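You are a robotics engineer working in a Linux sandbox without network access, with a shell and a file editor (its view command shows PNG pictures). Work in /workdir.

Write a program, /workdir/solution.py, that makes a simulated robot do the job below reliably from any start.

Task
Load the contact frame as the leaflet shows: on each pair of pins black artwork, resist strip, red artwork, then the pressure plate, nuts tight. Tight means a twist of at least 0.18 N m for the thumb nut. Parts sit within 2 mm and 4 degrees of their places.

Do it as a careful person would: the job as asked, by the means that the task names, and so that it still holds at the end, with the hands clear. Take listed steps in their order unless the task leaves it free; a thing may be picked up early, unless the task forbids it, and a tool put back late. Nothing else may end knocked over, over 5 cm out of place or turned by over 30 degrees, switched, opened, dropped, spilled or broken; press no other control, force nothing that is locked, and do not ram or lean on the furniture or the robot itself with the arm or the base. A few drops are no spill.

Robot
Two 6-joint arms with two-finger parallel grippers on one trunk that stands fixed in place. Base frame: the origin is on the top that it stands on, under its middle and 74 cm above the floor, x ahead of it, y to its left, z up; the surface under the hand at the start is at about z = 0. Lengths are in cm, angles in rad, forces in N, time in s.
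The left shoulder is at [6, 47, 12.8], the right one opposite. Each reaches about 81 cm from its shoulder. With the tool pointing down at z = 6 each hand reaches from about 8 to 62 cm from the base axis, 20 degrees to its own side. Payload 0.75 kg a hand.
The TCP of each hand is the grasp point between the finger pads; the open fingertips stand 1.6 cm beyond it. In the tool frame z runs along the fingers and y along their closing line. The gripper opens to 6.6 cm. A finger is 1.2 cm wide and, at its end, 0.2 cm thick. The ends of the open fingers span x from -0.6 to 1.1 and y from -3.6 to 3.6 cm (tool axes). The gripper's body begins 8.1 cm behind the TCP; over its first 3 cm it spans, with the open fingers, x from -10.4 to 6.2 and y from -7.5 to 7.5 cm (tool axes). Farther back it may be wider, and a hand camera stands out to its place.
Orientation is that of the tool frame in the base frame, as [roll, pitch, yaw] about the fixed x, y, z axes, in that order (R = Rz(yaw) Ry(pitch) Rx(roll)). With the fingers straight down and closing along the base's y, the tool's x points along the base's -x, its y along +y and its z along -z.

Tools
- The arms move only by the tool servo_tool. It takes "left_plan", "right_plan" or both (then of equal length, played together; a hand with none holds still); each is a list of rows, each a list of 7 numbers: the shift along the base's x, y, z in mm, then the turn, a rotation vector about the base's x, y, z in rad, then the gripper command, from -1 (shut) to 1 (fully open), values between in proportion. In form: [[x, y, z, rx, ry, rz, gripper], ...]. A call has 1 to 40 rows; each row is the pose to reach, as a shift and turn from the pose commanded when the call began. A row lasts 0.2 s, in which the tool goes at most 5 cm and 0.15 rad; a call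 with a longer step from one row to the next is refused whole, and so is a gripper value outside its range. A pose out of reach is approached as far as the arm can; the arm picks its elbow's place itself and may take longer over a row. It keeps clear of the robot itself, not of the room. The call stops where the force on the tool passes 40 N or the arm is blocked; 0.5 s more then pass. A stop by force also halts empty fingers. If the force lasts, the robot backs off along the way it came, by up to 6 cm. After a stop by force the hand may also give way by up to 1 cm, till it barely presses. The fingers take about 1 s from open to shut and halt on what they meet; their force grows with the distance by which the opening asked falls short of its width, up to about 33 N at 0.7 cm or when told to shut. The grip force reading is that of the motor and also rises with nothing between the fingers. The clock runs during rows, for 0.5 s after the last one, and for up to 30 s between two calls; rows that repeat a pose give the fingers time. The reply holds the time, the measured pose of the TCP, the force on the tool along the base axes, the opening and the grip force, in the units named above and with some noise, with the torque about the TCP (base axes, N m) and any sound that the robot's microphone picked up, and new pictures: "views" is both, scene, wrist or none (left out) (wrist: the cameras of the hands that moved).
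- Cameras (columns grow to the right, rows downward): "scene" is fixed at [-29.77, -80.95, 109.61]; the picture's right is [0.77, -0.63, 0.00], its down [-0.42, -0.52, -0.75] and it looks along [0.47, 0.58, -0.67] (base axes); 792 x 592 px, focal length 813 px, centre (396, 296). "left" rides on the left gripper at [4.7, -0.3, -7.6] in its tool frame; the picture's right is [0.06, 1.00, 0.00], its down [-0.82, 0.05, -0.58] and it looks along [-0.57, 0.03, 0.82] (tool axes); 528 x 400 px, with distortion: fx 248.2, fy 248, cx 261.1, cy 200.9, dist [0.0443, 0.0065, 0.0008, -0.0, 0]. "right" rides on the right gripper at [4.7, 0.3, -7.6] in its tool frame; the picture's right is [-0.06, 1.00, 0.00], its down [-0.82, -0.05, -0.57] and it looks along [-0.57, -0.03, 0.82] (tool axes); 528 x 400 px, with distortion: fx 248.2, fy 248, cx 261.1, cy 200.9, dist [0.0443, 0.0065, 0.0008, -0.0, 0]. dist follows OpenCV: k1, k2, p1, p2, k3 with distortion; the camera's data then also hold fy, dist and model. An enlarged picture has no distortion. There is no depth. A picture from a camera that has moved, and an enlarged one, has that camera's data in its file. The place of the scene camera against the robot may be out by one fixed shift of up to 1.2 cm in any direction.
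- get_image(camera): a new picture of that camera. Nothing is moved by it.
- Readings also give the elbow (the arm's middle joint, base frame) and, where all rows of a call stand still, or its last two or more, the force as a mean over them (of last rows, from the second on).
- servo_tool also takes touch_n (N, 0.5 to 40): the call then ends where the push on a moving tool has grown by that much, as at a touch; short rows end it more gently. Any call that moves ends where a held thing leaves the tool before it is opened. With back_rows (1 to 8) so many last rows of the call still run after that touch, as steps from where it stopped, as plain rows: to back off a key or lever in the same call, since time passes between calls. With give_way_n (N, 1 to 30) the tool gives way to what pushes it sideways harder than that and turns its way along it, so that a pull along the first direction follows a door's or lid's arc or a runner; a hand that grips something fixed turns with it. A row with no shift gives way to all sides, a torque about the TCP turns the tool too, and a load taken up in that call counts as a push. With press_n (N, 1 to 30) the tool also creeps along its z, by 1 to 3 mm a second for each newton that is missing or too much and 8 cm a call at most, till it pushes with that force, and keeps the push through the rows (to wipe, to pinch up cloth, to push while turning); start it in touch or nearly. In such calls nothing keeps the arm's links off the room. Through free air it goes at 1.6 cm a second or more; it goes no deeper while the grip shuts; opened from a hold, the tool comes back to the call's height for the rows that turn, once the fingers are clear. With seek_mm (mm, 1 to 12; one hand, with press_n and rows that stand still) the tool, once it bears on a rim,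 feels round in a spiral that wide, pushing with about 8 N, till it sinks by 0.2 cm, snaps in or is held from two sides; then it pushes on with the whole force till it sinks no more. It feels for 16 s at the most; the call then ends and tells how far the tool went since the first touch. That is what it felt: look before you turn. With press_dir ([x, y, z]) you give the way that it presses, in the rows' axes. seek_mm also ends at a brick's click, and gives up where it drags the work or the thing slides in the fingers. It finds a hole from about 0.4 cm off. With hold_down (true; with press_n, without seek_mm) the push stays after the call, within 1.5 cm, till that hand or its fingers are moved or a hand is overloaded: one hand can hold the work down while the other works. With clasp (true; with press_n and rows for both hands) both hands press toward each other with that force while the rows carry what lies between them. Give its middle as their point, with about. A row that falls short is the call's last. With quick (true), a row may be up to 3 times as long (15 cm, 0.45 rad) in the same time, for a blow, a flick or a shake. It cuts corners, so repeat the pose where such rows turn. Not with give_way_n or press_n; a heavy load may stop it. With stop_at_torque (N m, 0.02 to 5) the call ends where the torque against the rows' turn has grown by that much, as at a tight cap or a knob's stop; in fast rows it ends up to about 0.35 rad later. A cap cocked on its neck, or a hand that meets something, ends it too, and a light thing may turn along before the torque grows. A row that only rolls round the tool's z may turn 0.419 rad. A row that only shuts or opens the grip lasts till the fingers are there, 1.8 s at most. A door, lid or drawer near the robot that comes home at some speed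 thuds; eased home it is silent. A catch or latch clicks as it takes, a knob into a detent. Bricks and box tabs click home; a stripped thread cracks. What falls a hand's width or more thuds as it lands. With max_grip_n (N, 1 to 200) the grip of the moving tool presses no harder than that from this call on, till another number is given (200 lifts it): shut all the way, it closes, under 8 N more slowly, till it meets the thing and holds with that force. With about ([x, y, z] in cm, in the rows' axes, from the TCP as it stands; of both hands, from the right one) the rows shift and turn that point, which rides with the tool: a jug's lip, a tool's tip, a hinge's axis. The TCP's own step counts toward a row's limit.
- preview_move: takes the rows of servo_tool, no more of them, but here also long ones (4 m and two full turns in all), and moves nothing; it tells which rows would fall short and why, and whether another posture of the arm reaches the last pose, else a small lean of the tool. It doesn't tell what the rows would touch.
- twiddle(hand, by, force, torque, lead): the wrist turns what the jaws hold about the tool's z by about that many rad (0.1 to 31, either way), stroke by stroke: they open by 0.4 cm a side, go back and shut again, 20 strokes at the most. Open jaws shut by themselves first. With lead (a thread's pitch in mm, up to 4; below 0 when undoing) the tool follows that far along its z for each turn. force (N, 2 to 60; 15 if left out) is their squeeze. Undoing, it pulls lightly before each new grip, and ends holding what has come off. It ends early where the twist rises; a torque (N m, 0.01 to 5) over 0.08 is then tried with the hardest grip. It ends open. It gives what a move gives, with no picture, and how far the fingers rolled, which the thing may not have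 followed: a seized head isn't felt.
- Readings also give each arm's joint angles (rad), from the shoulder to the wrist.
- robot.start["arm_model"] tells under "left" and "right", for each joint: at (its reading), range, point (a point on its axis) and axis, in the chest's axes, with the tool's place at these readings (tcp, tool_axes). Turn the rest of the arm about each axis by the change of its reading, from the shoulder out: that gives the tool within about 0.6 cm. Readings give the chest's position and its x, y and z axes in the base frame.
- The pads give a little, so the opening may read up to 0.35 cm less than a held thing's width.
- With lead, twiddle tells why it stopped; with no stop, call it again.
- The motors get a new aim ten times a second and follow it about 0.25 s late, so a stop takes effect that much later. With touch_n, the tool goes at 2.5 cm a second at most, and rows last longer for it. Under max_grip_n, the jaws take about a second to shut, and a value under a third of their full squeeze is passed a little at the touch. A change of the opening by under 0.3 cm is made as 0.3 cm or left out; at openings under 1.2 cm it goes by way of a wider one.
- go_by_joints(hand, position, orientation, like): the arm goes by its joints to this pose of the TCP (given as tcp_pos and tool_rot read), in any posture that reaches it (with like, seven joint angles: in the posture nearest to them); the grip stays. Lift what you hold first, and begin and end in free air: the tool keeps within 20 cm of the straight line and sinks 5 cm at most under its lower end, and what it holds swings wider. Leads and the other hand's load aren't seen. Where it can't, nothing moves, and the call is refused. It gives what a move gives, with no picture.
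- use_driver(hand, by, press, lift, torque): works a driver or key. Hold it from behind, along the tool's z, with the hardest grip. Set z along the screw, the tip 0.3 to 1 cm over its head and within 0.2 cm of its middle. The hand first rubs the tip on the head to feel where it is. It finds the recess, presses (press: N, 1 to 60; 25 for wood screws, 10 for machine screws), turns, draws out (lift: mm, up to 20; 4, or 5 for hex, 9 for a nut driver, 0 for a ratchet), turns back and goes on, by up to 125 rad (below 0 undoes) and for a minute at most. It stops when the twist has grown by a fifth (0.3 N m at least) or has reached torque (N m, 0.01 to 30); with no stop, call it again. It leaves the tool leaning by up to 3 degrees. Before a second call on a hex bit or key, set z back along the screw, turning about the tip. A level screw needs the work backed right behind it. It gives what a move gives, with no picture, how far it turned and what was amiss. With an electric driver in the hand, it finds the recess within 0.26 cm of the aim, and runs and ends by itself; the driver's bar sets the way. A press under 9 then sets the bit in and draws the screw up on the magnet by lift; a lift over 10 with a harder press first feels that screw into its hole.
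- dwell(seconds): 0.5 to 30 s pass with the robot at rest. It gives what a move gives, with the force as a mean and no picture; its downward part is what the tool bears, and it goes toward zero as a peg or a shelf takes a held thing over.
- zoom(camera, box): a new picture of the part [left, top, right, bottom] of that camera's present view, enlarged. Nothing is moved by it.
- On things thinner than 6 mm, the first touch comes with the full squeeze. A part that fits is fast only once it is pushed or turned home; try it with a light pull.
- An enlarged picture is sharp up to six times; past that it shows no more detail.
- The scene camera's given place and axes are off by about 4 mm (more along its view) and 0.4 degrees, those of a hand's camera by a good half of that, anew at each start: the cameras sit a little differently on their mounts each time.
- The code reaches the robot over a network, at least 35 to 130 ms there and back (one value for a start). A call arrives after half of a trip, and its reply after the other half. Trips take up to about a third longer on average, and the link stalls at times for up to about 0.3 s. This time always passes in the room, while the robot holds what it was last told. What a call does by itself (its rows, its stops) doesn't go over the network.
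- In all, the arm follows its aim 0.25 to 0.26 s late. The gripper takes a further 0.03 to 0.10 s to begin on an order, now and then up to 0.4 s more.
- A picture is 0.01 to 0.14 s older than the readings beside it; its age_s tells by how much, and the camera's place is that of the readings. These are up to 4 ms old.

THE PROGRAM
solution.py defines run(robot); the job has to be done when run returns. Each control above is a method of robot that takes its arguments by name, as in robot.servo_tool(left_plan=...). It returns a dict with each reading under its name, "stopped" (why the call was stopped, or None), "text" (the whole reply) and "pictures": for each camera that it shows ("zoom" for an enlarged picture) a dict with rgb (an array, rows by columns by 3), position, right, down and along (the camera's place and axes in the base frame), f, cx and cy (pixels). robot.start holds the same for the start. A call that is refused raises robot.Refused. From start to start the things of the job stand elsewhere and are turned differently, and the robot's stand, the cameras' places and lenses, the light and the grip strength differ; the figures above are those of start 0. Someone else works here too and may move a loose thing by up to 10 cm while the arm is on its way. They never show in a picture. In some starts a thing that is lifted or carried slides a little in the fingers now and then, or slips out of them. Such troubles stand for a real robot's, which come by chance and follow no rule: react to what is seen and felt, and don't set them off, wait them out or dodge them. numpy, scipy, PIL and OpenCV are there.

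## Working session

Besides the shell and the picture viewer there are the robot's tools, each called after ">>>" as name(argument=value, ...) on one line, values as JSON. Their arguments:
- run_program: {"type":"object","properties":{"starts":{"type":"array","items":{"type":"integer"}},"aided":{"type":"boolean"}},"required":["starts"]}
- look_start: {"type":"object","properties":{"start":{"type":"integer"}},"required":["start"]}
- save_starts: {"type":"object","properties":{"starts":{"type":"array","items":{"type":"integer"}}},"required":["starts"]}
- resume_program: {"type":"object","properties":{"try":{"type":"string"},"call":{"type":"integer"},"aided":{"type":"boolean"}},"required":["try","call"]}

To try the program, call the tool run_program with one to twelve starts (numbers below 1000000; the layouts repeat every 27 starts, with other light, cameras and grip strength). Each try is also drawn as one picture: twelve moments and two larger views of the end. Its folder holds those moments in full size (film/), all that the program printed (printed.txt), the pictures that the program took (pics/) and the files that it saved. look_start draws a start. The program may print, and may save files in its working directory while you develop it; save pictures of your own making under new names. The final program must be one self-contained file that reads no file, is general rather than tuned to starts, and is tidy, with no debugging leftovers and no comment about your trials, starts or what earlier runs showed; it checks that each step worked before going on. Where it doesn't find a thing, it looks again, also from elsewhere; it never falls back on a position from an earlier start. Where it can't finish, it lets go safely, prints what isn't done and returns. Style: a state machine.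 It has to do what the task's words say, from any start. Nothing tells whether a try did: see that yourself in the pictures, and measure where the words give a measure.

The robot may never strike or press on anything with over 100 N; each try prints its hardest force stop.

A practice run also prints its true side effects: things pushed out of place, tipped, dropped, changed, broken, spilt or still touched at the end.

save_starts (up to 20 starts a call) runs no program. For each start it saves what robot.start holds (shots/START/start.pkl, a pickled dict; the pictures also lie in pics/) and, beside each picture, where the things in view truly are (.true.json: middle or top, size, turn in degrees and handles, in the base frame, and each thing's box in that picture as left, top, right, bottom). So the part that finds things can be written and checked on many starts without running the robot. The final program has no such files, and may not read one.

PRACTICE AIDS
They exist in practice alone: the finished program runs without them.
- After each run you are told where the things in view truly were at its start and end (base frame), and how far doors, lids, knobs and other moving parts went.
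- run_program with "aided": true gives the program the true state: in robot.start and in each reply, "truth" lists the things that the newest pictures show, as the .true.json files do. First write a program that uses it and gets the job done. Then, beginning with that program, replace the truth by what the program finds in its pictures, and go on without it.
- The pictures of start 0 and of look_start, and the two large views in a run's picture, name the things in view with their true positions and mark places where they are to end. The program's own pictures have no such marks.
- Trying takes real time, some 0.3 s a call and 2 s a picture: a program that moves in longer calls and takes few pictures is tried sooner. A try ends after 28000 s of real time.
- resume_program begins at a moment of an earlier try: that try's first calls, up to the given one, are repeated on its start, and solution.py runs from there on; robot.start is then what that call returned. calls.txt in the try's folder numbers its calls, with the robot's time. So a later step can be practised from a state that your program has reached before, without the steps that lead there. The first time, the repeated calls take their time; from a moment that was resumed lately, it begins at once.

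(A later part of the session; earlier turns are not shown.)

```bash
cd /workdir; cat src/00* src/10_geom.py src/20_edges.py
```

```text
import copy
from dataclasses import dataclass
from enum import Enum, auto
from itertools import chain, product

import cv2
import numpy as np
from scipy.spatial.transform import Rotation

# ---------------------------------------------------------------------------
# Geometry. Lengths are in cm, poses are 4 x 4 matrices.
# ---------------------------------------------------------------------------

X_AXIS, Y_AXIS, Z_AXIS = np.eye(3)
DEG = np.pi / 180


def unit(v):
    v = np.asarray(v, float)
    return v / np.maximum(np.linalg.norm(v, axis=-1, keepdims=True), 1e-12)


def norm(v):
    return float(np.linalg.norm(v))


def wrap(angle, period=2 * np.pi):
    return (angle + period / 2) % period - period / 2


def rot(vector):
    return cv2.Rodrigues(np.asarray(vector, float))[0]


def rot_vector(R):
    return Rotation.from_matrix(R).as_rotvec()


def pose(position=(0, 0, 0), R=None):
    T = np.eye(4)
    T[:3, 3] = position
    if R is not None:
        T[:3, :3] = R
    return T


def shift(x=0.0, y=0.0, z=0.0):
    return pose((x, y, z))


def turn(axis, angle):
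    return pose(R=rot(np.asarray(axis) * angle))


def flat_pose(x, y, z, yaw):
    return pose((x, y, z), rot(Z_AXIS * yaw))


def inv(T):
    return pose(-T[:3, :3].T @ T[:3, 3], T[:3, :3].T)


def apply(T, points):
    return np.asarray(points, float) @ T[:3, :3].T + T[:3, 3]


def yaw_of(T):
    return float(np.arctan2(T[1, 0], T[0, 0]))


def tilt_of(T):
    return float(np.arccos(np.clip(T[2, 2], -1, 1)))


def pose_gap(A, B):
    """Shift and rotation vector, in base axes, that lead from pose A to pose B."""
    return np.r_[B[:3, 3] - A[:3, 3], rot_vector(B[:3, :3] @ A[:3, :3].T)]


def moved(T, gap):
    return pose(T[:3, 3] + gap[:3], rot(gap[3:]) @ T[:3, :3])


# ---------------------------------------------------------------------------
# Pictures, and fitting a part's edges to them
# ---------------------------------------------------------------------------

# How the (red, green) values change from outside an edge to inside it.
BRIGHT, DARK, RED, EITHER = (0.4, 0.92), (-0.7, -0.7), (0.45, -0.9), (0.0, 0.0)


class View:
    """One picture with its lens. Points are given in the camera's own axes."""

    def __init__(self, picture):
        self.rgb = picture["rgb"]
        self.size = np.array(self.rgb.shape[1::-1])
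        axes = np.c_[picture["right"], picture["down"], picture["along"]]
        self.read_pose = pose(picture["position"], Rotation.from_matrix(axes).as_matrix())
        self.f = np.array([picture["f"], picture.get("fy", picture["f"])], float)
        self.centre = np.array([picture["cx"], picture["cy"]], float) - 0.5
        self.dist = np.array(picture.get("dist", np.zeros(5)), float)
        self.free = np.ones(self.rgb.shape[:2], np.uint8)
        self.blockers = []
        self.smoothed = {}

    def pixels(self, points):
        xy = points[..., :2] / np.maximum(points[..., 2:], 0.05)
        if self.dist.any():
            k1, k2, p1, p2, k3 = self.dist
            x, y = xy[..., 0], xy[..., 1]
            r2 = np.minimum(x * x + y * y, 4.0)
            gain = 1 + r2 * (k1 + r2 * (k2 + r2 * k3))
            xy = np.stack([x * gain + 2 * p1 * x * y + p2 * (r2 + 2 * x * x),
                           y * gain + p1 * (r2 + 2 * y * y) + 2 * p2 * x * y], -1)
        return xy * self.f + self.centre

    def shows(self, pixels, margin=3):
        inside = np.all((pixels >= margin) & (pixels <= self.size - 1 - margin), -1)
        at = np.clip(np.rint(pixels), 0, self.size - 1).astype(int)
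        return inside & (self.free[at[..., 1], at[..., 0]] > 0)

    def sample(self, pixels, blur=0.8):
        """Red and green values at these pixels (the safelight leaves no blue)."""
        if blur not in self.smoothed:
            self.smoothed[blur] = cv2.GaussianBlur(self.rgb[..., :2].astype(np.float32), (0, 0), blur)
        grid = pixels.reshape(-1, pixels.shape[-2], 2).astype(np.float32)
        values = cv2.remap(self.smoothed[blur], grid, None, cv2.INTER_LINEAR,
                           borderMode=cv2.BORDER_REPLICATE)
        return values.reshape(pixels.shape)


@dataclass
class Edges:
    """Points on edges, with the edge's direction, the way to its inside, and its look."""
    at: np.ndarray
    along: np.ndarray
    inward: np.ndarray
    tone: np.ndarray
    weight: np.ndarray

    @staticmethod
    def make(at, along, inward, tone, weight):
        def each(v):
            return np.broadcast_to(np.asarray(v, float), (len(at), np.shape(v)[-1]))
        return Edges(at, each(along), each(inward), each(tone), np.full(len(at), float(weight)))

    @staticmethod
    def join(parts):
        return Edges(*(np.concatenate(column) for column in zip(*(p.columns() for p in parts))))

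    def columns(self):
        return self.at, self.along, self.inward, self.tone, self.weight

    def only(self, keep):
        return Edges(*(column[keep] for column in self.columns()))

    def placed(self, T):
        R = T[:3, :3].T
        return Edges(apply(T, self.at), self.along @ R, self.inward @ R, self.tone, self.weight)


def line(a, b, inward, tone, weight=1.0, step=0.2, trim=0.1):
    a, b = np.asarray(a, float), np.asarray(b, float)
    length = norm(b - a)
    s = np.linspace(trim, length - trim, max(2, int(length / step)))
    return Edges.make(a + np.outer(s, unit(b - a)), unit(b - a), inward, tone, weight)


def circle(centre, radius, tone, weight=1.0, count=24):
    angle = (np.arange(count) + 0.5) * 2 * np.pi / count
    out = np.c_[np.cos(angle), np.sin(angle), np.zeros(count)]
    return Edges.make(np.asarray(centre) + radius * out, np.cross(Z_AXIS, out), -out, tone, weight)


def box_outline(eye, centre, half, z_range, tone, weight=1.0, step=0.2, silhouette=False):
    """A block's top edges; with silhouette, the lower edge of each side that faces the eye."""
    centre, parts = np.array([*centre, 0.0]), []
    for k, axis, other in ((0, X_AXIS, Y_AXIS), (1, Y_AXIS, X_AXIS)):
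        for out in (axis, -axis):
            middle = centre + out * half[k]
            facing = (eye - middle) @ out > 0
            middle = middle + Z_AXIS * z_range[0 if facing and silhouette else 1]
            parts.append(line(middle - other * half[1 - k], middle + other * half[1 - k],
                              -out, tone, weight, step))
    return Edges.join(parts)


def rod_sides(eye, foot, radius, z_range, tone, weight=1.0, step=0.1):
    """The two outlines of an upright cylinder."""
    foot = np.array([*foot, 0.0])
    to_eye = (eye - foot) * (1, 1, 0)
    cos = min(radius / max(norm(to_eye), 1e-6), 1.0)
    parts = []
    for side in (-1, 1):
        out = rot(Z_AXIS * side * np.arccos(cos)) @ unit(to_eye)
        a, b = (foot + out * radius + Z_AXIS * z for z in z_range)
        parts.append(line(a, b, -out, tone, weight, step, trim=0.05))
    edges = Edges.join(parts)
    return edges.only(np.full(len(edges.at), cos < 0.4))


@dataclass
class Solid:
    """A block or an upright rod, which hides what lies behind it and is in the hand's way."""
    T: np.ndarray
    half: tuple
    round: bool = False

    def placed(self, T):
        return Solid(T @ self.T, self.half, self.round)

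    def distance(self, points):
        local = np.abs(apply(inv(self.T), points))
        if self.round:
            local[:, 0], local[:, 1] = np.hypot(local[:, 0], local[:, 1]), 0
        beyond = local - self.half
        return np.linalg.norm(np.maximum(beyond, 0), axis=1) + np.minimum(beyond.max(1), 0)

    def hides(self, eye, points, margin):
        back = inv(self.T)
        start = apply(back, eye)
        ray = apply(back, points) - start
        ray[np.abs(ray) < 1e-9] = 1e-9
        half = np.asarray(self.half) + margin
        ends = (np.stack([-half, half])[:, None] - start) / ray
        enter, leave = ends.min(0).max(1), ends.max(0).min(1)
        if self.round:
            a, b = (ray[:, :2] ** 2).sum(1), ray[:, :2] @ start[:2]
            root = b * b - a * (start[:2] @ start[:2] - half[0] ** 2)
            spread = np.sqrt(np.maximum(root, 0))
            enter = np.maximum(enter, (-b - spread) / a)
            leave = np.where(root > 0, np.minimum(leave, (-b + spread) / a), -1)
        return (enter < leave) & (leave > 0) & (enter < 1)


def block(centre, half, z_range, round=False):
    low, high = z_range
    return Solid(shift(*centre, (low + high) / 2), (*half, (high - low) / 2), round)


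def rod(centre, radius, z_range):
    return block(centre, (radius, radius), z_range, round=True)


def in_sight(eye, points, solids, margin):
    return ~np.any([np.zeros(len(points))] + [solid.hides(eye, points, margin) for solid in solids], 0)


def seen_edges(shape, eye):
    """The edges of a shape that it does not itself hide from eye (in its own axes)."""
    edges = shape.edges(eye)
    return edges.only(in_sight(eye, edges.at, shape.solids, -0.02))


def project_edges(view, edges, T):
    """Pixel and inward pixel normal of each edge point, and whether the picture shows it."""
    placed = edges.placed(T)
    pixels = view.pixels(placed.at)
    tangent = unit(view.pixels(placed.at + 0.01 * placed.along) - pixels)
    normal = np.c_[-tangent[:, 1], tangent[:, 0]]
    inward = view.pixels(placed.at + 0.01 * placed.inward) - pixels
    normal *= np.where((normal * inward).sum(1) < 0, -1, 1)[:, None]
    clear = in_sight(np.zeros(3), placed.at, view.blockers, 0.12)
    return pixels, normal, clear & view.shows(pixels) & (placed.at[:, 2] > 1)


def edge_strength(view, pixels, normal, tone, offsets, blur):
    """The step in colour, of the expected kind, at each offset along each normal."""
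    tangent = np.c_[-normal[:, 1], normal[:, 0]]
    spacing = offsets[1] - offsets[0]
    steps = np.r_[offsets - spacing / 2, offsets[-1] + spacing / 2]
    track = pixels[:, None] + normal[:, None] * steps[:, None]
    values = sum(view.sample(track + tangent[:, None] * k * blur, blur) for k in (-2, 0, 2)) / 3
    slope = np.diff(values, axis=1) / spacing * blur
    strength = np.where(tone.any(1)[:, None], np.maximum((slope * tone[:, None]).sum(2), 0),
                        np.linalg.norm(slope, axis=2))
    return strength * view.shows(track[:, 1:], 1)


def edge_candidates(view, pixels, normal, tone, reach):
    """Offsets and credibility of the three clearest edges along each normal."""
    blur = 0.8 if reach <= 5 else 1.3 if reach <= 14 else 2.2
    spacing = 1.0 if reach <= 14 else 2.0
    offsets = np.arange(-reach - spacing, reach + 1.5 * spacing, spacing)
    strength = edge_strength(view, pixels, normal, tone, offsets, blur)
    before, here, after = strength[:, :-2], strength[:, 1:-1], strength[:, 2:]
    peak = np.where((here > before) & (here >= after), here, 0)
    fine = 0.5 * (before - after) / np.minimum(before - 2 * here + after, -1e-6)
    best = np.argsort(-peak, axis=1)[:, :3]
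    where = np.take_along_axis(offsets[1:-1] + spacing * np.clip(fine, -0.5, 0.5), best, 1)
    peak = np.take_along_axis(peak, best, 1)
    credit = peak ** 2 / (peak ** 2 + 2.5 ** 2) * np.sqrt(peak / np.maximum(peak[:, :1], 1e-6))
    return where, credit


@dataclass
class Fit:
    T: np.ndarray           # the shape's pose in camera axes
    shown: float            # share of its edges that lie in the pictures
    support: float          # share of those that the pictures confirm
    covariance: np.ndarray  # of shift and turn, in the shape's own axes

    @property
    def spread(self):
        """How uncertain the shape's place is, across the line of sight."""
        across = np.cross(np.eye(3), unit(inv(self.T)[:3, 3]))
        return float(np.sqrt(np.trace(across @ self.covariance[:3, :3] @ across.T)))


def fit_shape(views, shape, T, freedom, reach):
    """Moves a shape, from pose T in camera axes, onto its edges in views from one camera place.

    freedom gives the expected deviation along and about the shape's own axes,
    reach how far edges are sought at first (cm, at the shape).
    """
    anchor, prior = T, np.diag(1 / np.asarray(freedom, float) ** 2)
    for reach in np.geomspace(reach, 0.07, round(1.6 * np.log(reach / 0.07)) + 1):
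        edges, found = seen_edges(shape, inv(T)[:3, 3]), []
        for view in views:
            pixels, normal, shown = project_edges(view, edges, T)
            if shown.sum() < 3:
                continue
            part = edges.only(shown)
            scale = view.f[0] / np.median(apply(T, part.at)[:, 2])
            width = max(2.0, np.ceil(reach * scale))
            offsets, credit = edge_candidates(view, pixels[shown], normal[shown], part.tone, width)
            base = (pixels[shown] * normal[shown]).sum(1)
            noise = 0.35 + 0.004 * scale
            found.append((view, part, normal[shown], base[:, None] + offsets, credit, width, noise))
        if not found:
            return Fit(T, 0.0, 0.0, np.linalg.inv(prior))
        for narrowing in (0.6, 0.45, 0.33, 0.25, 0.2):
            off = inv(anchor) @ T
            information = prior.copy()
            pull = -prior @ np.r_[off[:3, 3], rot_vector(off[:3, :3])]
            support, count = 0.0, 0
            for view, part, normal, targets, credit, width, noise in found:
                points = apply(T, part.at)
                miss = targets - (view.pixels(points) * normal).sum(1)[:, None]
                sigma = max(width * narrowing, 1.6 * noise)
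                share = credit * np.exp(-0.5 * (miss / sigma) ** 2)
                share /= share.sum(1, keepdims=True) + 0.15
                nf = normal * view.f / points[:, 2:]
                slope = np.c_[nf, -(nf * points[:, :2]).sum(1) / points[:, 2]] @ T[:3, :3]
                J = np.c_[slope, np.cross(part.at, slope)]
                weight = part.weight / max(sigma, 2.5 * noise) ** 2
                information += (J * (share.sum(1) * weight)[:, None]).T @ J
                pull += J.T @ ((share * miss).sum(1) * weight)
                support += (credit * (np.abs(miss) < 3 * noise)).max(1) @ part.weight
                count += part.weight.sum()
            step = np.linalg.solve(information, pull)
            T = T @ pose(step[:3], rot(step[3:]))
    return Fit(T, count / edges.weight.sum() / len(views), support / count, np.linalg.inv(information))cat: 'src/00*': No such file or directory
```

```bash
cd /workdir; cat src/30_shapes.py src/33_kinds.py
```

```text
# ---------------------------------------------------------------------------
# The things' shapes. Each has its origin in the middle of its underside.
# ---------------------------------------------------------------------------


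def reverse(tone):
    return -np.asarray(tone)


class Pin:
    radius, length = 0.397, 3.4

    def __init__(self, sunk=0.0):
        self.sunk = sunk
        self.solids = [rod((0, 0), self.radius, (sunk, self.length - 0.12))]

    def edges(self, eye):
        top = circle((0, 0, self.length), 0.275, EITHER, count=12)
        rim = circle((0, 0, self.length - 0.12), self.radius, EITHER, count=16)
        sides = rod_sides(eye, (0, 0), self.radius, (self.sunk + 0.1, self.length - 0.2), EITHER)
        return Edges.join([top, rim, sides])


class HeldPin(Pin):
    """A pin between the fingers, which shows both its ends."""

    def edges(self, eye):
        return Edges.join([circle((0, 0, 0.12), self.radius, EITHER, count=32),
                           circle((0, 0, self.length), 0.275, EITHER),
                           circle((0, 0, self.length - 0.12), self.radius, EITHER),
                           rod_sides(eye, (0, 0), self.radius, (0.15, 1.6), EITHER)])


class Holder:
    half, top = (7.8, 1.4), 1.4
    sockets = [(x, 0.0, 0.4) for x in (-6.0, -2.0, 2.0, 6.0)]
    solids = [block((0, 0), half, (0, top))]

    def edges(self, eye):
        return box_outline(eye, (0, 0), self.half, (0, self.top), DARK, silhouette=True)


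class Frame:
    half, base, top, stud_top = (7.98, 11.98), 1.135, 2.4, 5.4
    beds, studs = (-5.0, 5.0), (-10.0, 10.0)
    sockets = [(x, y, 1.2) for y in (-5.0, 5.0) for x in (-5.6, 5.6)]
    body = ([block((0, 0), half, (0, base))] + [block((0, y), (6.9, 1.9), (1.2, 2.4)) for y in beds]
            + [rod((0, y), 0.3, (1.2, 5.34)) for y in studs])

    def __init__(self, seats=()):
        self.seats = seats

    @property
    def solids(self):
        return self.body + [solid.placed(shift(*seat.at))
                            for seat in self.seats if seat.filled for solid in seat.shape.solids]

    def edges(self, eye):
        parts = [box_outline(eye, (0, 0), self.half, (0, self.base), BRIGHT, 0.4, 0.3)]
        parts += [box_outline(eye, (0, y), (6.9, 1.9), (0, self.top), BRIGHT) for y in self.beds]
        parts += [rod_sides(eye, (0, y), 0.3, (1.5, 5.3), EITHER, 0.5) for y in self.studs]
        for seat in self.seats[:len(self.sockets)]:
            parts.append(seat.shape.edges(eye - seat.at).placed(shift(*seat.at)) if seat.filled
                         else circle((*seat.at[:2], self.top), 0.4, DARK))
        return Edges.join(parts)


class Strip:
    """An artwork or a resist strip; its length lies along x."""
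    half, holes = (6.75, 2.5), (-5.6, 5.6)

    def __init__(self, tone, thickness, face, hole):
        self.tone, self.top, self.face, self.hole = tone, thickness, face, hole
        self.solids = [block((0, 0), self.half, (0, thickness))]

    def edges(self, eye):
        parts = [box_outline(eye, (0, 0), self.face, (0, self.top), self.tone)]
        parts += [circle((x, 0, self.top), self.hole, reverse(self.tone)) for x in self.holes]
        return Edges.join(parts)


class Berth:
    """The stretch of the two rails on which one strip lies."""
    top = 1.4
    solids = [block((x, 0), (0.55, 4.0), (0, 1.4)) for x in (-3.6, 3.6)]


class Plate:
    """The pressure plate; its length lies along y and its handle along x."""
    half, top, handle_top = (4.2, 11.8), 0.8, 3.4
    solids = ([block((0, y), (4.2, half), (0, 0.8)) for y, half in ((-9.9, 1.9), (0, 2.0), (9.9, 1.9))]
              + [block((x, 0), (0.35, 11.8), (0, 0.8)) for x in (-3.85, 3.85)]
              + [block((0, 0), (2.5, 0.7), (top, handle_top))])

    def edges(self, eye):
        parts = [box_outline(eye, (0, 0), self.half, (0, self.top), DARK, silhouette=True)]
        parts += [box_outline(eye, (0, y), (3.5, 3.0), (self.top, 0), reverse(DARK), silhouette=True)
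                  for y in (-5.0, 5.0)]
        return Edges.join(parts)


class Nut:
    radius, top, pitch = 1.28, 1.6, 0.1
    solids = [rod((0, 0), radius, (0, top - 0.05))]

    def edges(self, eye):
        return Edges.join([circle((0, 0, self.top), 1.26, EITHER, count=48),
                           circle((0, 0, self.top), 0.335, DARK)])


class Leaflet:
    """The board that leans back along x, with its origin in the middle of its lower edge."""
    face = shift(z=0.3) @ turn(Y_AXIS, 30 * DEG)
    solids = [block((0.3, 0), (0.3, 21.0), (0, 29.7)).placed(face)]

    def edges(self, eye):
        parts = [line((0, -21, 0), (0, 21, 0), Z_AXIS, BRIGHT, step=0.5)]
        parts += [line((0, y, 0), (0, y, 15), -y * Y_AXIS / 21, BRIGHT, step=0.3) for y in (-21, 21)]
        return Edges.join(parts).placed(self.face)
# ---------------------------------------------------------------------------
# The kinds of thing, how each is found and taken, and where it goes on the frame
# ---------------------------------------------------------------------------

TWO_WAYS = (0.0, np.pi)
ANY_WAY = tuple(np.arange(24) * np.pi / 12)
FULL_OPENING = 6.6


@dataclass(eq=False)
class Kind:
    name: str
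    shape: object
    size: float                 # from its middle to its farthest edge
    colour: tuple = None
    levels: tuple = ()          # heights above the bench at which its edges are sought
    swing: float = np.pi / 2    # how far it is turned either way in that search
    match: float = 0.5          # the least share of its edges that a find must match
    rests: tuple = (0.0,)       # heights at which it may lie, the likeliest first
    play: tuple = (1, 1, 1, 0.06, 0.06, 0.3)    # how far off it may be at a first look
    height: float = 0.0
    marks: tuple = ((0, 0, 0),)     # the points that have to meet their holes, pins or studs
    turns: tuple = TWO_WAYS     # turns about its upright that leave it the same
    holds: tuple = ()           # ways to take it, best first: cm off its middle, degrees of lean
    tips: float = 0.0           # height on the part to which the fingertips go
    width: float = 0.0          # what the fingers close on
    opening: float = FULL_OPENING
    force: float = 200.0

    @property
    def round(self):
        return self.turns is ANY_WAY


def strip_kind(name, colour, shape):
    return Kind(name, shape, 7.2, colour, levels=(1.0,), rests=(Berth.top, 0.0), height=shape.top,
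                marks=tuple((x, 0, 0) for x in shape.holes), tips=-0.3, width=5.0, force=15.0,
                holds=((2, 20), (2, 30), (-2, 20), (-2, 30), (-5.2, 30), (-5.2, 36)))


BLACK = strip_kind("black artwork", DARK, Strip(DARK, 0.3, (6.7, 2.45), 0.55))
RESIST = strip_kind("resist strip", BRIGHT, Strip(EITHER, 0.2, (6.75, 2.5), 0.45))
RED_FILM = strip_kind("red artwork", RED, Strip(RED, 0.3, (6.7, 2.45), 0.55))
PIN = Kind("register pin", Pin(1.0), Pin.radius, rests=(Holder.sockets[0][2],),
           play=(1, 1, 0.05, 0.005, 0.005, 0.3), height=Pin.length, turns=ANY_WAY,
           holds=((0, 12), (0, 22), (0, 0)), tips=1.6, width=0.8, opening=2.8)
PLATE = Kind("pressure plate", Plate(), 12.5, DARK, levels=(0.0, Plate.top), height=Plate.handle_top,
             marks=tuple((0, y, 0) for y in Frame.studs),
             holds=((0, 15), (0, 25), (0, 0)), tips=1.3, width=1.4, opening=4.0)
NUT = Kind("thumb nut", Nut(), Nut.radius, BRIGHT, levels=(Nut.top,), swing=0.0, match=0.72,
           play=(1, 1, 1, 0.02, 0.02, 0.3), height=Nut.top, turns=ANY_WAY,
           holds=((0.1, 0), (0.1, 15), (0.1, 28)), tips=0.35, width=2.55, opening=4.8, force=20.0)
FRAME = Kind("contact frame", Frame(), 14.4, BRIGHT, levels=(Frame.base, Frame.top))
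HOLDER = Kind("pin holder", Holder(), 7.9, DARK, levels=(0.0, Holder.top), match=0.7)
LEAFLET = Kind("leaflet", Leaflet(), 21.0, BRIGHT, levels=(0.3,), swing=0.5, match=0.75,
               play=(1, 3, 0.1, 0.01, 0.01, 0.3))
BERTH = Kind("strip rack", Berth(), 5.0)


@dataclass(eq=False)
class Thing:
    kind: Kind
    T: np.ndarray
    shape: object = None
    spread: float = 0.0     # how uncertain its place was when it was found

    def __post_init__(self):
        self.shape = self.shape or self.kind.shape

    @property
    def at(self):
        return self.T[:3, 3]

    @property
    def solids(self):
        return [solid.placed(self.T) for solid in self.shape.solids]


@dataclass(eq=False)
class Seat:
    """A part's place in the frame's axes."""
    kind: Kind
    at: tuple
    entry: float    # how far above that place it first meets its hole, pins or studs
    let_go: float   # how far above that place the fingers open
    filled: bool = False

    def __post_init__(self):
        self.shape = Pin(self.entry) if self.kind is PIN else self.kind.shape


def seats_in_order():
    pin_top, level = Frame.sockets[0][2] + Pin.length, Frame.top
    seats = [Seat(PIN, at, Frame.top - at[2], 0.15) for at in Frame.sockets]
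    for kind in (BLACK, RESIST, RED_FILM):
        seats += [Seat(kind, (0, y, level), pin_top - level, 0.7) for y in Frame.beds]
        level += kind.height
    seats.append(Seat(PLATE, (0, 0, level), Frame.stud_top - level, 0.0))
    level += Plate.top
    return seats + [Seat(NUT, (0, y, level), Frame.stud_top - level, 0.6) for y in Frame.studs]
```

```bash
cd /workdir; mkdir -p junk; mv d[0-9]*.jpg junk/; rm -rf junk; cat src/35_search.py src/50_bench.py
```

```text
# ---------------------------------------------------------------------------
# Searching a picture for a shape that may lie anywhere on the bench
# ---------------------------------------------------------------------------


def colour_of(view, shape, T):
    """Whether the picture is dark, red or bright just inside a shape's outline."""
    edges = seen_edges(shape, inv(T)[:3, 3])
    edges = edges.only((edges.tone == edges.tone[0]).all(1))
    pixels = view.pixels(apply(T, edges.at + 0.45 * edges.inward))
    red, green = np.median(view.sample(pixels[None])[0, project_edges(view, edges, T)[2]], axis=0)
    if red < 0.62 * np.percentile(view.rgb[::4, ::4, 0], 90):
        return DARK
    return RED if green < 0.42 * red else BRIGHT


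def confirms(view, fit, thing, shown=0.3):
    """Whether a fit, with at least this share of the edges in view, has found the thing."""
    colour = thing.kind.colour
    return (fit.shown > shown and fit.support > 0.7
            and (colour is None or colour_of(view, thing.shape, fit.T) is colour))


def at_rest(kind, camera, fit):
    """The pose that a fit gives, laid flat along the line of sight where that agrees with it."""
    T, eye = camera @ fit.T, camera[:3, 3]
    top = apply(T, (0, 0, kind.height))
    doubt = norm(top - eye) if kind.holds else np.inf
    for rest in kind.rests:
        if abs(T[2, 3] - rest) < 0.03 * doubt and tilt_of(T) < 0.004 * doubt:
            top = eye + (top - eye) * (eye[2] - rest - kind.height) / (eye[2] - top[2])
            return flat_pose(*top[:2], rest, yaw_of(T))
    return T


class Overhead:
    """A part of the bench as one view shows it, redrawn from straight above."""
    STEP, WAYS = 0.2, 24

    def __init__(self, view, camera, middle, half):
        self.view, self.camera = view, camera
        spans = [np.arange(centre - half, centre + half, self.STEP) for centre in middle[:2]]
        self.grid = np.stack(np.meshgrid(*spans), -1)
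        self.levels = {}

    def level(self, height):
        """Colour slopes along x and y of what lies at this height, and where the view shows it."""
        if height not in self.levels:
            points = apply(inv(self.camera), np.insert(self.grid, 2, height, axis=2))
            pixels = self.view.pixels(points)
            image = self.view.sample(pixels)
            slopes = [cv2.Sobel(image, cv2.CV_32F, dx, 1 - dx) / 8 for dx in (1, 0)]
            self.levels[height] = slopes, self.view.shows(pixels) & (points[..., 2] > 1)
        return self.levels[height]

    def edge_map(self, heights, tone, way):
        """From 0 to 1: is there such an edge nearby, with its inside toward this way?"""
        angle, maps = way * 2 * np.pi / self.WAYS, []
        cos, sin = np.float32(np.cos(angle)), np.float32(np.sin(angle))
        for height in heights:
            (dx, dy), shown = self.level(height)
            across, along = dx * cos + dy * sin, dy * cos - dx * sin
            if any(tone):
                across, along = across @ np.float32(tone), np.abs(along @ np.float32(tone))
            else:
                across, along = (cv2.magnitude(*cv2.split(v)) for v in (across, along))
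            strength = np.maximum(across - 1.5 * along, 0)
            maps.append(np.where(shown, strength / (strength + 2 + 0.5 * along), np.float32(0.25)))
        return cv2.dilate(np.max(maps, axis=0), np.ones((2, 2), np.uint8))

    def matches(self, like):
        """The poses at which the level edges of a thing like this match best."""
        kind, edges = like.kind, seen_edges(like.shape, 1000 * Z_AXIS)
        level = np.flatnonzero(np.abs(edges.along[:, 2]) < 0.1)
        edges = edges.only(level[::max(1, len(level) // 60)])
        pad, (rows, columns) = int(kind.size / self.STEP) + 2, self.grid.shape[:2]
        best, best_yaw, maps = np.zeros((rows, columns), np.float32), np.zeros((rows, columns)), {}
        for yaw in yaw_of(like.T) + np.linspace(-kind.swing, kind.swing, int(5 * kind.swing * kind.size) + 1):
            turned, score = edges.placed(turn(Z_AXIS, yaw)), np.zeros_like(best)
            ways = np.arctan2(turned.inward[:, 1], turned.inward[:, 0]) * self.WAYS / (2 * np.pi)
            cells = np.rint(turned.at[:, :2] / self.STEP).astype(int) + pad
            for (x, y), tone, way in zip(cells, edges.tone, np.rint(ways).astype(int) % self.WAYS):
                key = (tuple(tone), way)
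                if key not in maps:
                    maps[key] = np.pad(self.edge_map(kind.levels, *key), pad, constant_values=0.25)
                score += maps[key][y:y + rows, x:x + columns]
            best_yaw[score > best] = yaw
            best = np.maximum(best, score)
        for _ in range(8):
            row, column = np.unravel_index(best.argmax(), best.shape)
            if best[row, column] > kind.match * len(edges.at):
                yield flat_pose(*self.grid[row, column], np.mean(kind.rests), best_yaw[row, column])
            cv2.circle(best, (int(column), int(row)), int(2.0 / self.STEP), 0, -1)

    def find(self, like, shown=0.72):
        """The fits of the things like this one that the view shows, the best first."""
        kind, fits = like.kind, []
        for T in self.matches(like):
            fit = fit_shape([self.view], like.shape, inv(self.camera) @ T, kind.play, max(0.6, 0.25 * kind.size - 3))
            if fit.support > 0.78 and fit.spread < 0.5 and confirms(self.view, fit, like, shown):
                fits.append(fit)
        fits.sort(key=lambda fit: -fit.support)
        return [fit for k, fit in enumerate(fits)
                if all(norm(np.cross(fit.T[:3, 3], unit(other.T[:3, 3]))) > 0.5 * kind.size + 1 for other in fits[:k])]

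    def things(self, kind):
        """All things of a kind that the view shows. Pins are sought in the sockets of their holder."""
        if kind is not PIN:
            return [Thing(kind, at_rest(kind, self.camera, fit), spread=fit.spread)
                    for fit in self.find(Thing(kind, np.eye(4)))]
        found = []
        for holder in self.things(HOLDER):
            pins = [Thing(PIN, holder.T @ shift(*at), spread=holder.spread) for at in Holder.sockets]
            fits = [fit_shape([self.view], pin.shape, inv(self.camera) @ pin.T, 0.15 * np.array(PIN.play), 0.3)
                    for pin in pins]
            pins = [pin for pin, fit in zip(pins, fits) if confirms(self.view, fit, pin, 0.7)]
            found += [holder] + pins if pins else []
        return found
# ---------------------------------------------------------------------------
# What is known about the bench
# ---------------------------------------------------------------------------


def hand_outline(opening):
    """Points on the fingers and on the gripper's body, in tool axes."""
    fingers = [(x, side * (opening / 2 + out), z) for side in (-1, 1)
               for z, out, xs in ((1.62, 0.3, (-0.3, 1.0)), (0.3, 0.8, (-0.5, 1.3)),
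                                  (-1.0, 1.4, (-0.7, 1.7)), (-4.0, 2.7, (-1.2, 2.6))) for x in xs]
    body = [(x, side * y, z) for side in (-1, 1)
            for x, y, z in ((2.5, 7.5, -8.1), (-2.5, 7.5, -8.1), (2.5, 4, -8.1), (-2.5, 4, -8.1), (6.2, 2.3, -7.6),
                            (-6.5, 2.5, -8.1), (-10.4, 2.5, -8.1), (-10.4, 0, -8.1), (-10.4, 2.5, -13))]
    return np.array(fingers), np.array(body)


class Bench:
    """The frame with its seats, and the things round it."""

    def __init__(self):
        self.seats = seats_in_order()
        self.frame = Thing(FRAME, np.eye(4), Frame(self.seats))
        self.home = None    # where the frame is to stay
        self.things = []

    def seated(self, seat):
        """The seat's part as it is meant to sit."""
        return Thing(seat.kind, self.frame.T @ shift(*seat.at), seat.shape)

    def loose(self, kind):
        """The known things of a kind, the nearest to the frame first."""
        things = [thing for thing in self.things if thing.kind is kind]
        return sorted(things, key=lambda thing: norm(thing.at - self.frame.at))

    def lacking(self):
        """The kinds of which fewer are known than the empty seats call for."""
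        needs = [LEAFLET] + [seat.kind for seat in self.seats if not seat.filled]
        return [kind for kind in dict.fromkeys(needs) if len(self.loose(kind)) < needs.count(kind)]

    def is_mistaken(self, thing):
        """Whether a find is really a part already seated, a bare bed, or a picture on the leaflet."""
        reach = 0.25 * thing.kind.size + 1.2
        for seat in self.seats:
            lookalike = seat.kind is thing.kind if seat.filled else (seat.kind, thing.kind) == (BLACK, RESIST)
            if lookalike and norm((self.seated(seat).at - thing.at)[:2]) < reach:
                return True
        places = [apply(inv(leaflet.T), thing.at) for leaflet in self.loose(LEAFLET)]
        return thing.kind is not LEAFLET and any(x > 0 and abs(y) < 21 + x / 2 for x, y, _ in places)

    def note(self, thing):
        """Keeps a find, unless the same thing has been seen better before."""
        twins = [other for other in self.loose(thing.kind)
                 if norm((other.at - thing.at)[:2]) < 0.5 * thing.kind.size + 1.5]
        if all(thing.spread <= twin.spread for twin in twins):
            self.things = [other for other in self.things + [thing] if other not in twins and not self.is_mistaken(other)]
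            if thing in self.things and thing.at[2] == Berth.top:
                self.note(Thing(BERTH, shift(z=-Berth.top) @ thing.T, spread=thing.spread))

    def forget(self, thing):
        self.things = [other for other in self.things if other is not thing]

    def gaps(self, points, but=None):
        """How far each point is from the nearest known thing."""
        solids = [solid for thing in self.things + [self.frame] if thing is not but for solid in thing.solids]
        return np.min([solid.distance(points) for solid in solids], axis=0)

    def crowding(self, T, opening, but=None):
        """A cost that grows as a hand at T comes near to things; infinite where it would hit one."""
        fingers, body = (apply(T, points) for points in hand_outline(opening))
        gaps = self.gaps(np.vstack([fingers, body]), but)
        finger_gap, body_gap = gaps[:len(fingers)].min(), min(gaps[len(fingers):].min(), body[:, 2].min())
        if finger_gap < -0.3 or body_gap < 0.5:
            return np.inf
        return 2 * max(0, 1 - finger_gap / 0.8) ** 2 + 4 * max(0, 1 - body_gap / 3) ** 2

    def free_places(self, kind):
        """Poses on bare bench between the frame and the robot where a part could be laid, the nearest first."""
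        outline = kind.shape.edges(1000 * Z_AXIS).at[::4] * (1, 1, 0)
        offsets = sorted(product(np.arange(-24, 25, 2.0), np.arange(-32, 33, 2.0)), key=norm)
        for offset, yaw in product(offsets, (0.0,) if kind.round else (np.pi / 2, 0.0)):
            T = flat_pose(*(self.frame.at[:2] + offset), 0.0, yaw)
            points = apply(T, outline)
            if points[:, 0].min() > 12 and self.gaps(points + 0.4 * Z_AXIS).min() > 2.5:
                yield T
```

```bash
cd /workdir; cat src/40_arm.py
```

```text
# ---------------------------------------------------------------------------
# An arm: its kinematics, their calibration from pictures, and its moves
# ---------------------------------------------------------------------------

DOWN = np.diag([-1.0, 1.0, -1.0])
FINGERTIP = np.array([0.28, 0.0, 1.62])     # middle of the fingers' ends, in tool axes
TRAVEL_HEIGHT = 9.0


class Trouble(Exception):
    """A step did not work out; the text says what was seen or felt."""


class NotSeen(Trouble):
    def __init__(self, thing):
        super().__init__(f"the {thing.kind.name} is not seen at {thing.at.round(1)}")
        self.thing = thing


def hand_axes(heading, lean=0.0):
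    """Fingers down, the hand camera looking toward heading; lean swings its gaze downward."""
    return rot(Z_AXIS * heading) @ rot(Y_AXIS * lean) @ DOWN


def fingertips_at(point, heading, lean=0.0):
    R = hand_axes(heading, lean)
    return pose(point - R @ FINGERTIP, R)


def twists(axes, points, at):
    """Columns: the shift of point at and the turn, for a unit turn about each axis."""
    return np.vstack([np.cross(axes, at - points).T, np.transpose(axes)])


class Chain:
    """The six joints as the robot describes them."""

    def __init__(self, start, side):
        model, chest = start["arm_model"][side], np.array(start["chest position"])
        self.used = [k for k, axis in enumerate(model["axis"]) if norm(axis) > 0.5]
        self.at, self.range = (np.array(model[key])[self.used] for key in ("at", "range"))
        self.points = np.array(model["point"])[self.used] + chest
        self.axes = unit(np.array(model["axis"])[self.used])
        axes = Rotation.from_matrix(np.transpose(model["tool_axes"])).as_matrix()
        self.tool = pose(model["tcp"] + chest, axes)
        self.shoulder = self.points[1]
        self.low = self.range[:, 0] + (0.1, 0.1, 0.5, 1.6, 2.1, 0.15)
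        self.high = self.range[:, 1] - (0.1, 0.1, 0.1, 1.6, 0.08, 0.15)

    def forward(self, q):
        """The tool's pose, and the axes of the joints with a point on each."""
        T, axes, points = np.eye(4), [], []
        for axis, point, angle in zip(self.axes, self.points, q - self.at):
            axes.append(T[:3, :3] @ axis)
            points.append(T[:3, :3] @ point + T[:3, 3])
            R = rot(axis * angle)
            T = T @ pose(point - R @ point, R)
        return T @ self.tool, np.array(axes), np.array(points)

    def solve(self, T, q):
        """The joint angles near q that give pose T, or None."""
        for _ in range(40):
            now, axes, points = self.forward(q)
            gap = pose_gap(now, T)
            if np.abs(gap).max() < 1e-5:
                return np.r_[q[:5], wrap(q[5])]
            step = np.linalg.lstsq(twists(axes, points, now[:3, 3]), gap, rcond=1e-6)[0]
            q = q + step * min(1.0, 0.4 / np.abs(step[:5]).max())
        return None

    def posture(self, T):
        """The elbow-up joint angles for pose T, or None where they come near a limit."""
        here, there = (P[:2, 3] - self.shoulder[:2] for P in (self.tool, T))
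        swing = wrap(np.arctan2(there[1], there[0]) - np.arctan2(here[1], here[0]))
        q = np.array([self.at[0] + swing * self.axes[0, 2], 0.2, 1.5, 0.0, 1.4, 0.0])
        gap = pose_gap(self.forward(q)[0], T)
        q[5] = gap[5]
        q = self.solve(T, q)
        return q if q is not None and np.all((q > self.low) & (q < self.high)) else None

    def strain(self, q):
        """A cost that grows with the wrist's roll and toward the joints' limits."""
        room = np.minimum(q - self.low, self.high - q) / (0.2, 0.2, 0.4, 0.2, 0.2, 0.15)
        return 0.2 * abs(q[5]) + 2.5 * np.sum(np.maximum(1 - room, 0) ** 2)


class Calibration:
    """What lies between the readings and the truth: joint offsets, the arm's base, the camera's mount."""
    NOISE = np.r_[[0.025] * 3, [0.08 * DEG] * 3]

    def __init__(self, chain, mount):
        self.chain, self.given_mount = chain, mount
        self.prior = np.r_[[2.5 * DEG] * 6, 2.0, 2.0, 1.0, 0.5 * DEG, 0.5 * DEG, 2 * DEG, [0.2] * 3, [0.3 * DEG] * 3]
        self.covariance = np.diag(self.prior ** 2)
        self.sightings = []
        self.take(np.zeros(18))

    def take(self, values):
        self.values, self.offsets = values, values[:6]
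        foot = pose(self.chain.points[0])
        self.base = moved(foot, values[6:12]) @ inv(foot)
        self.mount = moved(self.given_mount, values[12:])

    def tool(self, q):
        return self.base @ self.chain.forward(q + self.offsets)[0]

    def slopes(self, q, in_camera):
        """The pose of a thing that the camera sees so, and how each value changes it (its own axes)."""
        tool, axes, points = self.chain.forward(q + self.offsets)
        tool, axes, points = self.base @ tool, axes @ self.base[:3, :3].T, apply(self.base, points)
        camera = tool @ self.mount
        T, R, none = camera @ in_camera, tool[:3, :3], np.zeros((3, 3))
        J = np.hstack([twists(axes, points, T[:3, 3]),
                       np.vstack([np.eye(3), none]), twists(np.eye(3), points[0], T[:3, 3]),
                       np.vstack([R, none]), twists(R.T, camera[:3, 3], T[:3, 3])])
        return T, np.kron(np.eye(2), T[:3, :3].T) @ J

    def doubt(self, q, in_camera):
        """How far off a thing's place in the camera may be, along and about its own axes."""
        J = self.slopes(q, in_camera)[1]
        return np.sqrt(np.diag(J @ self.covariance @ J.T))

    def gain(self, q, in_camera):
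        """How much a sighting of a thing at that pose in the camera would teach."""
        J = self.slopes(q, in_camera)[1] / (self.NOISE * norm(in_camera[:3, 3]) / 15)[:, None]
        return np.linalg.slogdet(np.eye(6) + J @ self.covariance @ J.T)[1]

    def learn(self, q, fit, truth):
        """Adds a sighting of a thing whose true pose is known."""
        self.sightings.append((q, fit.T, truth, np.linalg.inv(fit.covariance + np.diag(self.NOISE ** 2))))
        for _ in range(2):
            information, pull = np.diag(self.prior ** -2.0), -self.values / self.prior ** 2
            for q, in_camera, truth, weight in self.sightings:
                T, J = self.slopes(q, in_camera)
                off = inv(T) @ truth
                miss = np.r_[off[:3, 3], rot_vector(off[:3, :3])]
                expected = np.linalg.inv(weight) + J @ self.covariance @ J.T
                weight = weight / (1 + miss @ np.linalg.solve(expected, miss) / 20)
                information += J.T @ weight @ J
                pull += J.T @ weight @ miss
            self.take(self.values + np.linalg.solve(information, pull))
        self.covariance = np.linalg.inv(information)


class Slack:
    """Learns how far each joint trails its command, so that the command can lead it by as much.

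    The trail is made of friction, the sag under the arm's weight, a part that varies from move to
    move, and the error in the commanded pose as it is reckoned here.
    """
    SCATTER = np.array([2.0, 2.5, 4.0, 2.0, 3.0, 2.5]) * 1e-3

    def __init__(self, chain):
        self.chain = chain
        friction, sag = np.array([[2.6, 17, 6.5, 3, 4, 2.8], [0, 19, 11, 70, 35, 0]]) * 1e-3
        self.values = np.r_[np.zeros(6), friction, sag, 0, 0, 0.45, 0, -0.006, 0]
        spread = np.r_[self.SCATTER, friction / 4, sag / 3, [0.2] * 3, [0.004] * 3]
        self.covariance = np.diag(spread ** 2)

    def slopes(self, q, sides):
        T, axes, points = self.chain.forward(q)
        lever = np.cross(axes, apply(T, (0, 0, -12)) - points)[:, 2] / 40
        load = np.r_[1, 0.18 + 0.82 * abs(lever[1]), 1, 1, 1, 1]
        own = np.eye(6)
        own[3:, 3:] = T[:3, :3]
        reckoning = np.linalg.lstsq(twists(axes, points, T[:3, 3]), own, rcond=1e-4)[0]
        return np.hstack([np.eye(6), np.diag(sides * load), np.diag(lever), -reckoning])

    def command(self, q, sides=0.0):
        """The command that holds the joints at q; sides, from -1 to 1, is which way it pulls them."""
        return q + self.slopes(q, sides) @ self.values

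    def sides(self, q, command):
        middle = self.command(q)
        return (command - middle) / (self.command(q, 1.0) - middle)

    def restart(self):
        """After a stop the robot takes the measured pose as its command."""
        self.values[18:] = self.covariance[18:] = self.covariance[:, 18:] = 0
        self.covariance[18:, 18:] = np.diag(np.r_[[0.1] * 3, [0.002] * 3] ** 2)

    def learn(self, q, command, travel, last_leg):
        """After a free move: a joint that moved to the end trails by its full friction."""
        kept = np.r_[[np.exp(-0.03 - norm(travel) / 0.25)] * 6, np.ones(18)]
        self.values *= kept
        self.covariance *= np.outer(kept, kept)
        self.covariance[:6, :6] += np.diag((1 - kept[:6] ** 2) * self.SCATTER ** 2)
        sides = self.sides(q, command)
        moving = (np.abs(last_leg) > 1.5e-3) & (travel * last_leg > 0)
        use = moving | (np.abs(sides) > 1)
        H = self.slopes(q, np.sign(np.where(moving, last_leg, sides)))[use]
        noise = np.diag((0.5 * self.SCATTER + 0.02 * np.minimum(np.abs(last_leg), 0.1))[use] ** 2)
        gain = self.covariance @ H.T @ np.linalg.inv(H @ self.covariance @ H.T + noise)
        self.values += gain @ ((command - q)[use] - H @ self.values)
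        self.values[6:12] = np.maximum(self.values[6:12], 1e-3)
        self.covariance -= gain @ H @ self.covariance


class Arm:
    FINGER = np.array([(0.66, 0.0, 2.0), (0.66, 0.25, 2.0), (-0.2, 0.0, 1.75), (-0.2, 0.25, 1.75),
                       (2.35, 0.0, -4.3), (2.75, 0.5, -4.7), (2.55, 2.6, -4.2), (2.2, 2.7, -5.5),
                       (-1.0, 0.0, -3.0), (-1.0, 0.0, -6.0), (1.0, 4.0, -7.0), (2.3, 3.3, -4.6)])

    def __init__(self, robot, side):
        self.robot, self.side = robot, side
        self.chain = Chain(robot.start, side)
        self.slack, self.grip = Slack(self.chain), 1.0
        self.read(robot.start)
        self.command = self.chain.solve(pose(self.chain.forward(self.q)[0][:3, 3], DOWN), self.q)
        camera = View(robot.start["pictures"][side]).read_pose
        self.calibration = Calibration(self.chain, inv(self.chain.forward(self.q)[0]) @ camera)

    def read(self, reply):
        """Takes the joint angles that best agree with both the read angles and the read pose."""
        side = self.side
        R = Rotation.from_euler("xyz", reply[side + "_tool_rot"]).as_matrix()
        q = np.array(reply[side + "_joint angles"])[self.chain.used]
        T, axes, points = self.chain.forward(q)
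        trust = np.array([0.04] * 3 + [0.7] * 3)
        J = twists(axes, points, T[:3, 3]) * trust[:, None]
        gap = pose_gap(T, pose(reply[side + "_tcp_pos"], R)) * trust
        self.q = q + np.linalg.solve(J.T @ J + np.eye(6), J.T @ gap)
        self.opening = reply[side + "_opening"]
        return reply

    @property
    def tool(self):
        return self.calibration.tool(self.q)

    @property
    def camera(self):
        return self.tool @ self.calibration.mount

    def posture(self, T):
        """The joint readings at which the tool truly is at T, or None."""
        q = self.chain.posture(inv(self.calibration.base) @ T)
        return None if q is None else q - self.calibration.offsets

    def call(self, tool, **arguments):
        reply = self.read(getattr(self.robot, tool)(**arguments))
        if reply["stopped"] or "out of reach" in reply["text"]:
            self.command = self.q
            self.slack.restart()
            raise Trouble(f"the {self.side} hand stopped: {reply['stopped'] or 'out of reach'}")
        return reply

    def plan(self, commands):
        """Joint commands as rows for the robot."""
        begin = self.chain.forward(self.command)[0]
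        gaps = np.array([pose_gap(begin, self.chain.forward(command)[0]) for command in commands])
        return {self.side + "_plan": np.c_[10 * gaps[:, :3], gaps[:, 3:], [self.grip] * len(gaps)].tolist()}

    def play(self, commands, **options):
        """Sends joint commands, as rows of a permitted length."""
        rows = [self.command]
        for command in commands:
            gap = pose_gap(*(self.chain.forward(c)[0] for c in (rows[-1], command)))
            count = int(max(norm(gap[:3]) / 4.4, norm(gap[3:]) / 0.138)) + 1
            rows += list(np.linspace(rows[-1], command, count + 1)[1:])
        for leg in np.array_split(rows[1:], (len(rows) + 38) // 40):
            reply = self.call("servo_tool", **self.plan(leg), **options)
            self.command = leg[-1]
        return reply

    def route(self, goal, T):
        """Joint angles, row by row, that take the TCP straight to T and ease off at the end."""
        begin, model = self.tool, self.calibration
        span = max(norm(T[:3, 3] - begin[:3, 3]) / 3.5, norm(pose_gap(begin, T)[3:]) / 0.12,
                   np.abs(goal - self.q).max() / 0.12, 1e-6)
        count = int(np.ceil(span))
        shares = np.arange(1, count + 1) / count
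        if count > 1:
            shares = np.insert(shares, -1, 1 - 0.25 / count)
        route = []
        for share in shares:
            q = self.q + share * (goal - self.q)
            way = pose(begin[:3, 3] + share * (T[:3, 3] - begin[:3, 3]), model.tool(q)[:3, :3])
            straight = self.chain.solve(inv(model.base) @ way, q + model.offsets)
            route.append(q if straight is None else straight - model.offsets)
        return route

    def go(self, T, touching=False):
        """Moves the tool straight to its true pose T; touching, where it may meet something."""
        goal = self.posture(T)
        if goal is None:
            raise Trouble(f"the {self.side} hand cannot reach {T[:3, 3].round(1)}")
        route = np.array([self.q, self.q] + self.route(goal, T))
        travels = route[2:] - route[:-2]
        resting = np.clip(self.slack.sides(self.q, self.command), -0.5, 0.5)
        sides = np.where(np.abs(travels) > 6e-4, np.sign(travels), resting)
        self.play([self.slack.command(q, side) for q, side in zip(route[2:], sides)])
        if not touching:
            self.slack.learn(self.q, self.command, self.q - route[0], travels[-1])

    def raised(self, T):
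        """Pose T lifted to travelling height, and drawn in as far as the arm's reach requires."""
        rise = TRAVEL_HEIGHT - apply(T, FINGERTIP)[2]
        if rise < 1.5:
            return T
        inward = unit((self.chain.shoulder - T[:3, 3]) * (1, 1, 0))
        choices = [pose(rise * (Z_AXIS + pull * inward)) @ T for pull in (0, 0.4, 0.8)]
        return next((P for P in choices if self.posture(P) is not None), choices[0])

    def travel(self, T):
        """Goes to T over the things on the bench."""
        now = self.tool
        for waypoint in (self.raised(now), self.raised(T)):
            if waypoint is not now and waypoint is not T:
                self.go(waypoint)
        self.go(T)

    def may_travel(self, T):
        """Whether the robot would let the arm go to T, clear of its trunk and of the other arm."""
        stops = [self.q] + [self.posture(P) for P in (self.raised(T), T)]
        if any(q is None for q in stops):
            return False
        route = [q for a, b in zip(stops, stops[1:]) for q in np.linspace(a, b, 7)[1:]]
        plan = self.plan([self.slack.command(q) for q in route])
        return "every row is in reach" in self.robot.preview_move(**plan)["text"]

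    def miss(self, T, points=(FINGERTIP,)):
        """The largest sideways and vertical distances of these tool points from where T has them."""
        gaps = apply(T, points) - apply(self.tool, points)
        return np.linalg.norm(gaps[:, :2], axis=1).max(), np.abs(gaps[:, 2]).max()

    def settle(self, T, points=(FINGERTIP,), sideways=0.08, vertical=0.15, touching=False):
        """Goes to T and corrects till the tool is there within the tolerances, or gives up near it."""
        for _ in range(6):
            if np.all(np.array(self.miss(T, points)) <= (sideways, vertical)):
                return
            self.go(T, touching=touching)
        if max(self.miss(T, points)) > 0.45:
            raise Trouble(f"the {self.side} hand is held off {T[:3, 3].round(1)}")

    def dip_slope(self, point):
        """How a tool point moves for each radian of the shoulder alone."""
        _, axes, points = self.chain.forward(self.q + self.calibration.offsets)
        base = self.calibration.base
        return np.cross(base[:3, :3] @ axes[1], apply(self.tool, point) - apply(base, points[1]))

    def dip(self, depth, point, wiggle=0.0):
        """Lowers the tool by the shoulder alone, so that friction holds the other joints in line.

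        With wiggle (cm) the waist and wrist then circle, which lets a chamfer draw the part in.
        """
        travel = np.eye(6)[1] * depth / -self.dip_slope(point)[2]
        low = self.slack.command(self.q + travel, np.sign(travel))
        commands = [low - travel * share for share in (1.0, 0.6, 0.3, 0.0)]
        if wiggle:
            swing = self.slack.values[6:12] + wiggle / np.array([40, 40, 35, 20, 22, 6])
            commands += [low + swing * (np.cos(a), 0, 0, 0, np.sin(a), np.cos(1.5 * a))
                         for a in np.arange(8) * np.pi / 2] + [low]
        self.play(commands)

    def roll(self, angle, step=7.0, enough=np.inf):
        """Turns the last joint alone to this reading, bearing down lightly.

        Ends early, and returns True, where two steps in a row meet a twist (N m) of enough.
        """
        route = np.linspace(self.q, np.r_[self.q[:5], angle], int(abs(angle - self.q[5]) / step) + 2)
        twists_felt = [0.0]
        for begin, end in zip(route, route[1:]):
            leg = np.linspace(begin, end, int(abs(end[5] - begin[5]) / 0.5) + 2)[1:]
            reply = self.play([self.slack.command(q, 0.5 * np.eye(6)[1]) for q in leg])
            twists_felt.append(reply[self.side + "_wrist_torque"][2])
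            if min(twists_felt[-2:]) >= enough:
                return True
        return False

    def set_fingers(self, opening, force=None):
        """Opens or shuts the fingers where the hand stands, and returns the opening that they got to."""
        self.grip = float(np.clip(2 * opening / FULL_OPENING - 1, -1, 1))
        options = {} if force is None else {"max_grip_n": force}
        self.play([self.command] * (3 if opening == 0 else 1), **options)
        return self.opening

    def look(self):
        self.call("dwell", seconds=0.5)
        return self.mask_fingers(View(self.robot.get_image(camera=self.side)["pictures"][self.side]))

    def zoom(self, view, points, margin=0.5):
        """An enlarged view round these points (camera axes), from the same place as view."""
        pixels = view.pixels(points)
        room = margin * view.f[0] / points[:, 2].min()
        half = max((np.ptp(pixels, axis=0) / 2 + room) / view.size) * view.size
        half = np.clip(half, view.size / 10, view.size / 2 - 1)
        middle = np.clip((pixels.min(0) + pixels.max(0)) / 2, half, view.size - half)
        box = np.rint(np.r_[middle - half, middle + half]).astype(int).tolist()
        return self.mask_fingers(View(self.robot.zoom(camera=self.side, box=box)["pictures"]["zoom"]))

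    def mask_fingers(self, view):
        for side in (-1, 1):
            corners = (self.FINGER + (0, self.opening / 2, 0)) * (1, side, 1)
            seen = apply(inv(self.calibration.mount), corners)
            pixels = seen[:, :2] / np.maximum(seen[:, 2:], 0.5) * view.f + view.centre
            cv2.fillConvexPoly(view.free, cv2.convexHull(np.rint(pixels).astype(np.int32)), 0)
        view.free = cv2.erode(view.free, np.ones((7, 7), np.uint8), iterations=round(view.f[0] / 250))
        return view

    def view_pose(self, point, distance, heading, lean, row=-0.3):
        """The tool pose from which the camera has point this far off, above the fingers in its picture."""
        R = hand_axes(heading, lean)
        return pose(point - R @ apply(self.calibration.mount, distance * unit((0, row, 1))), R)
```

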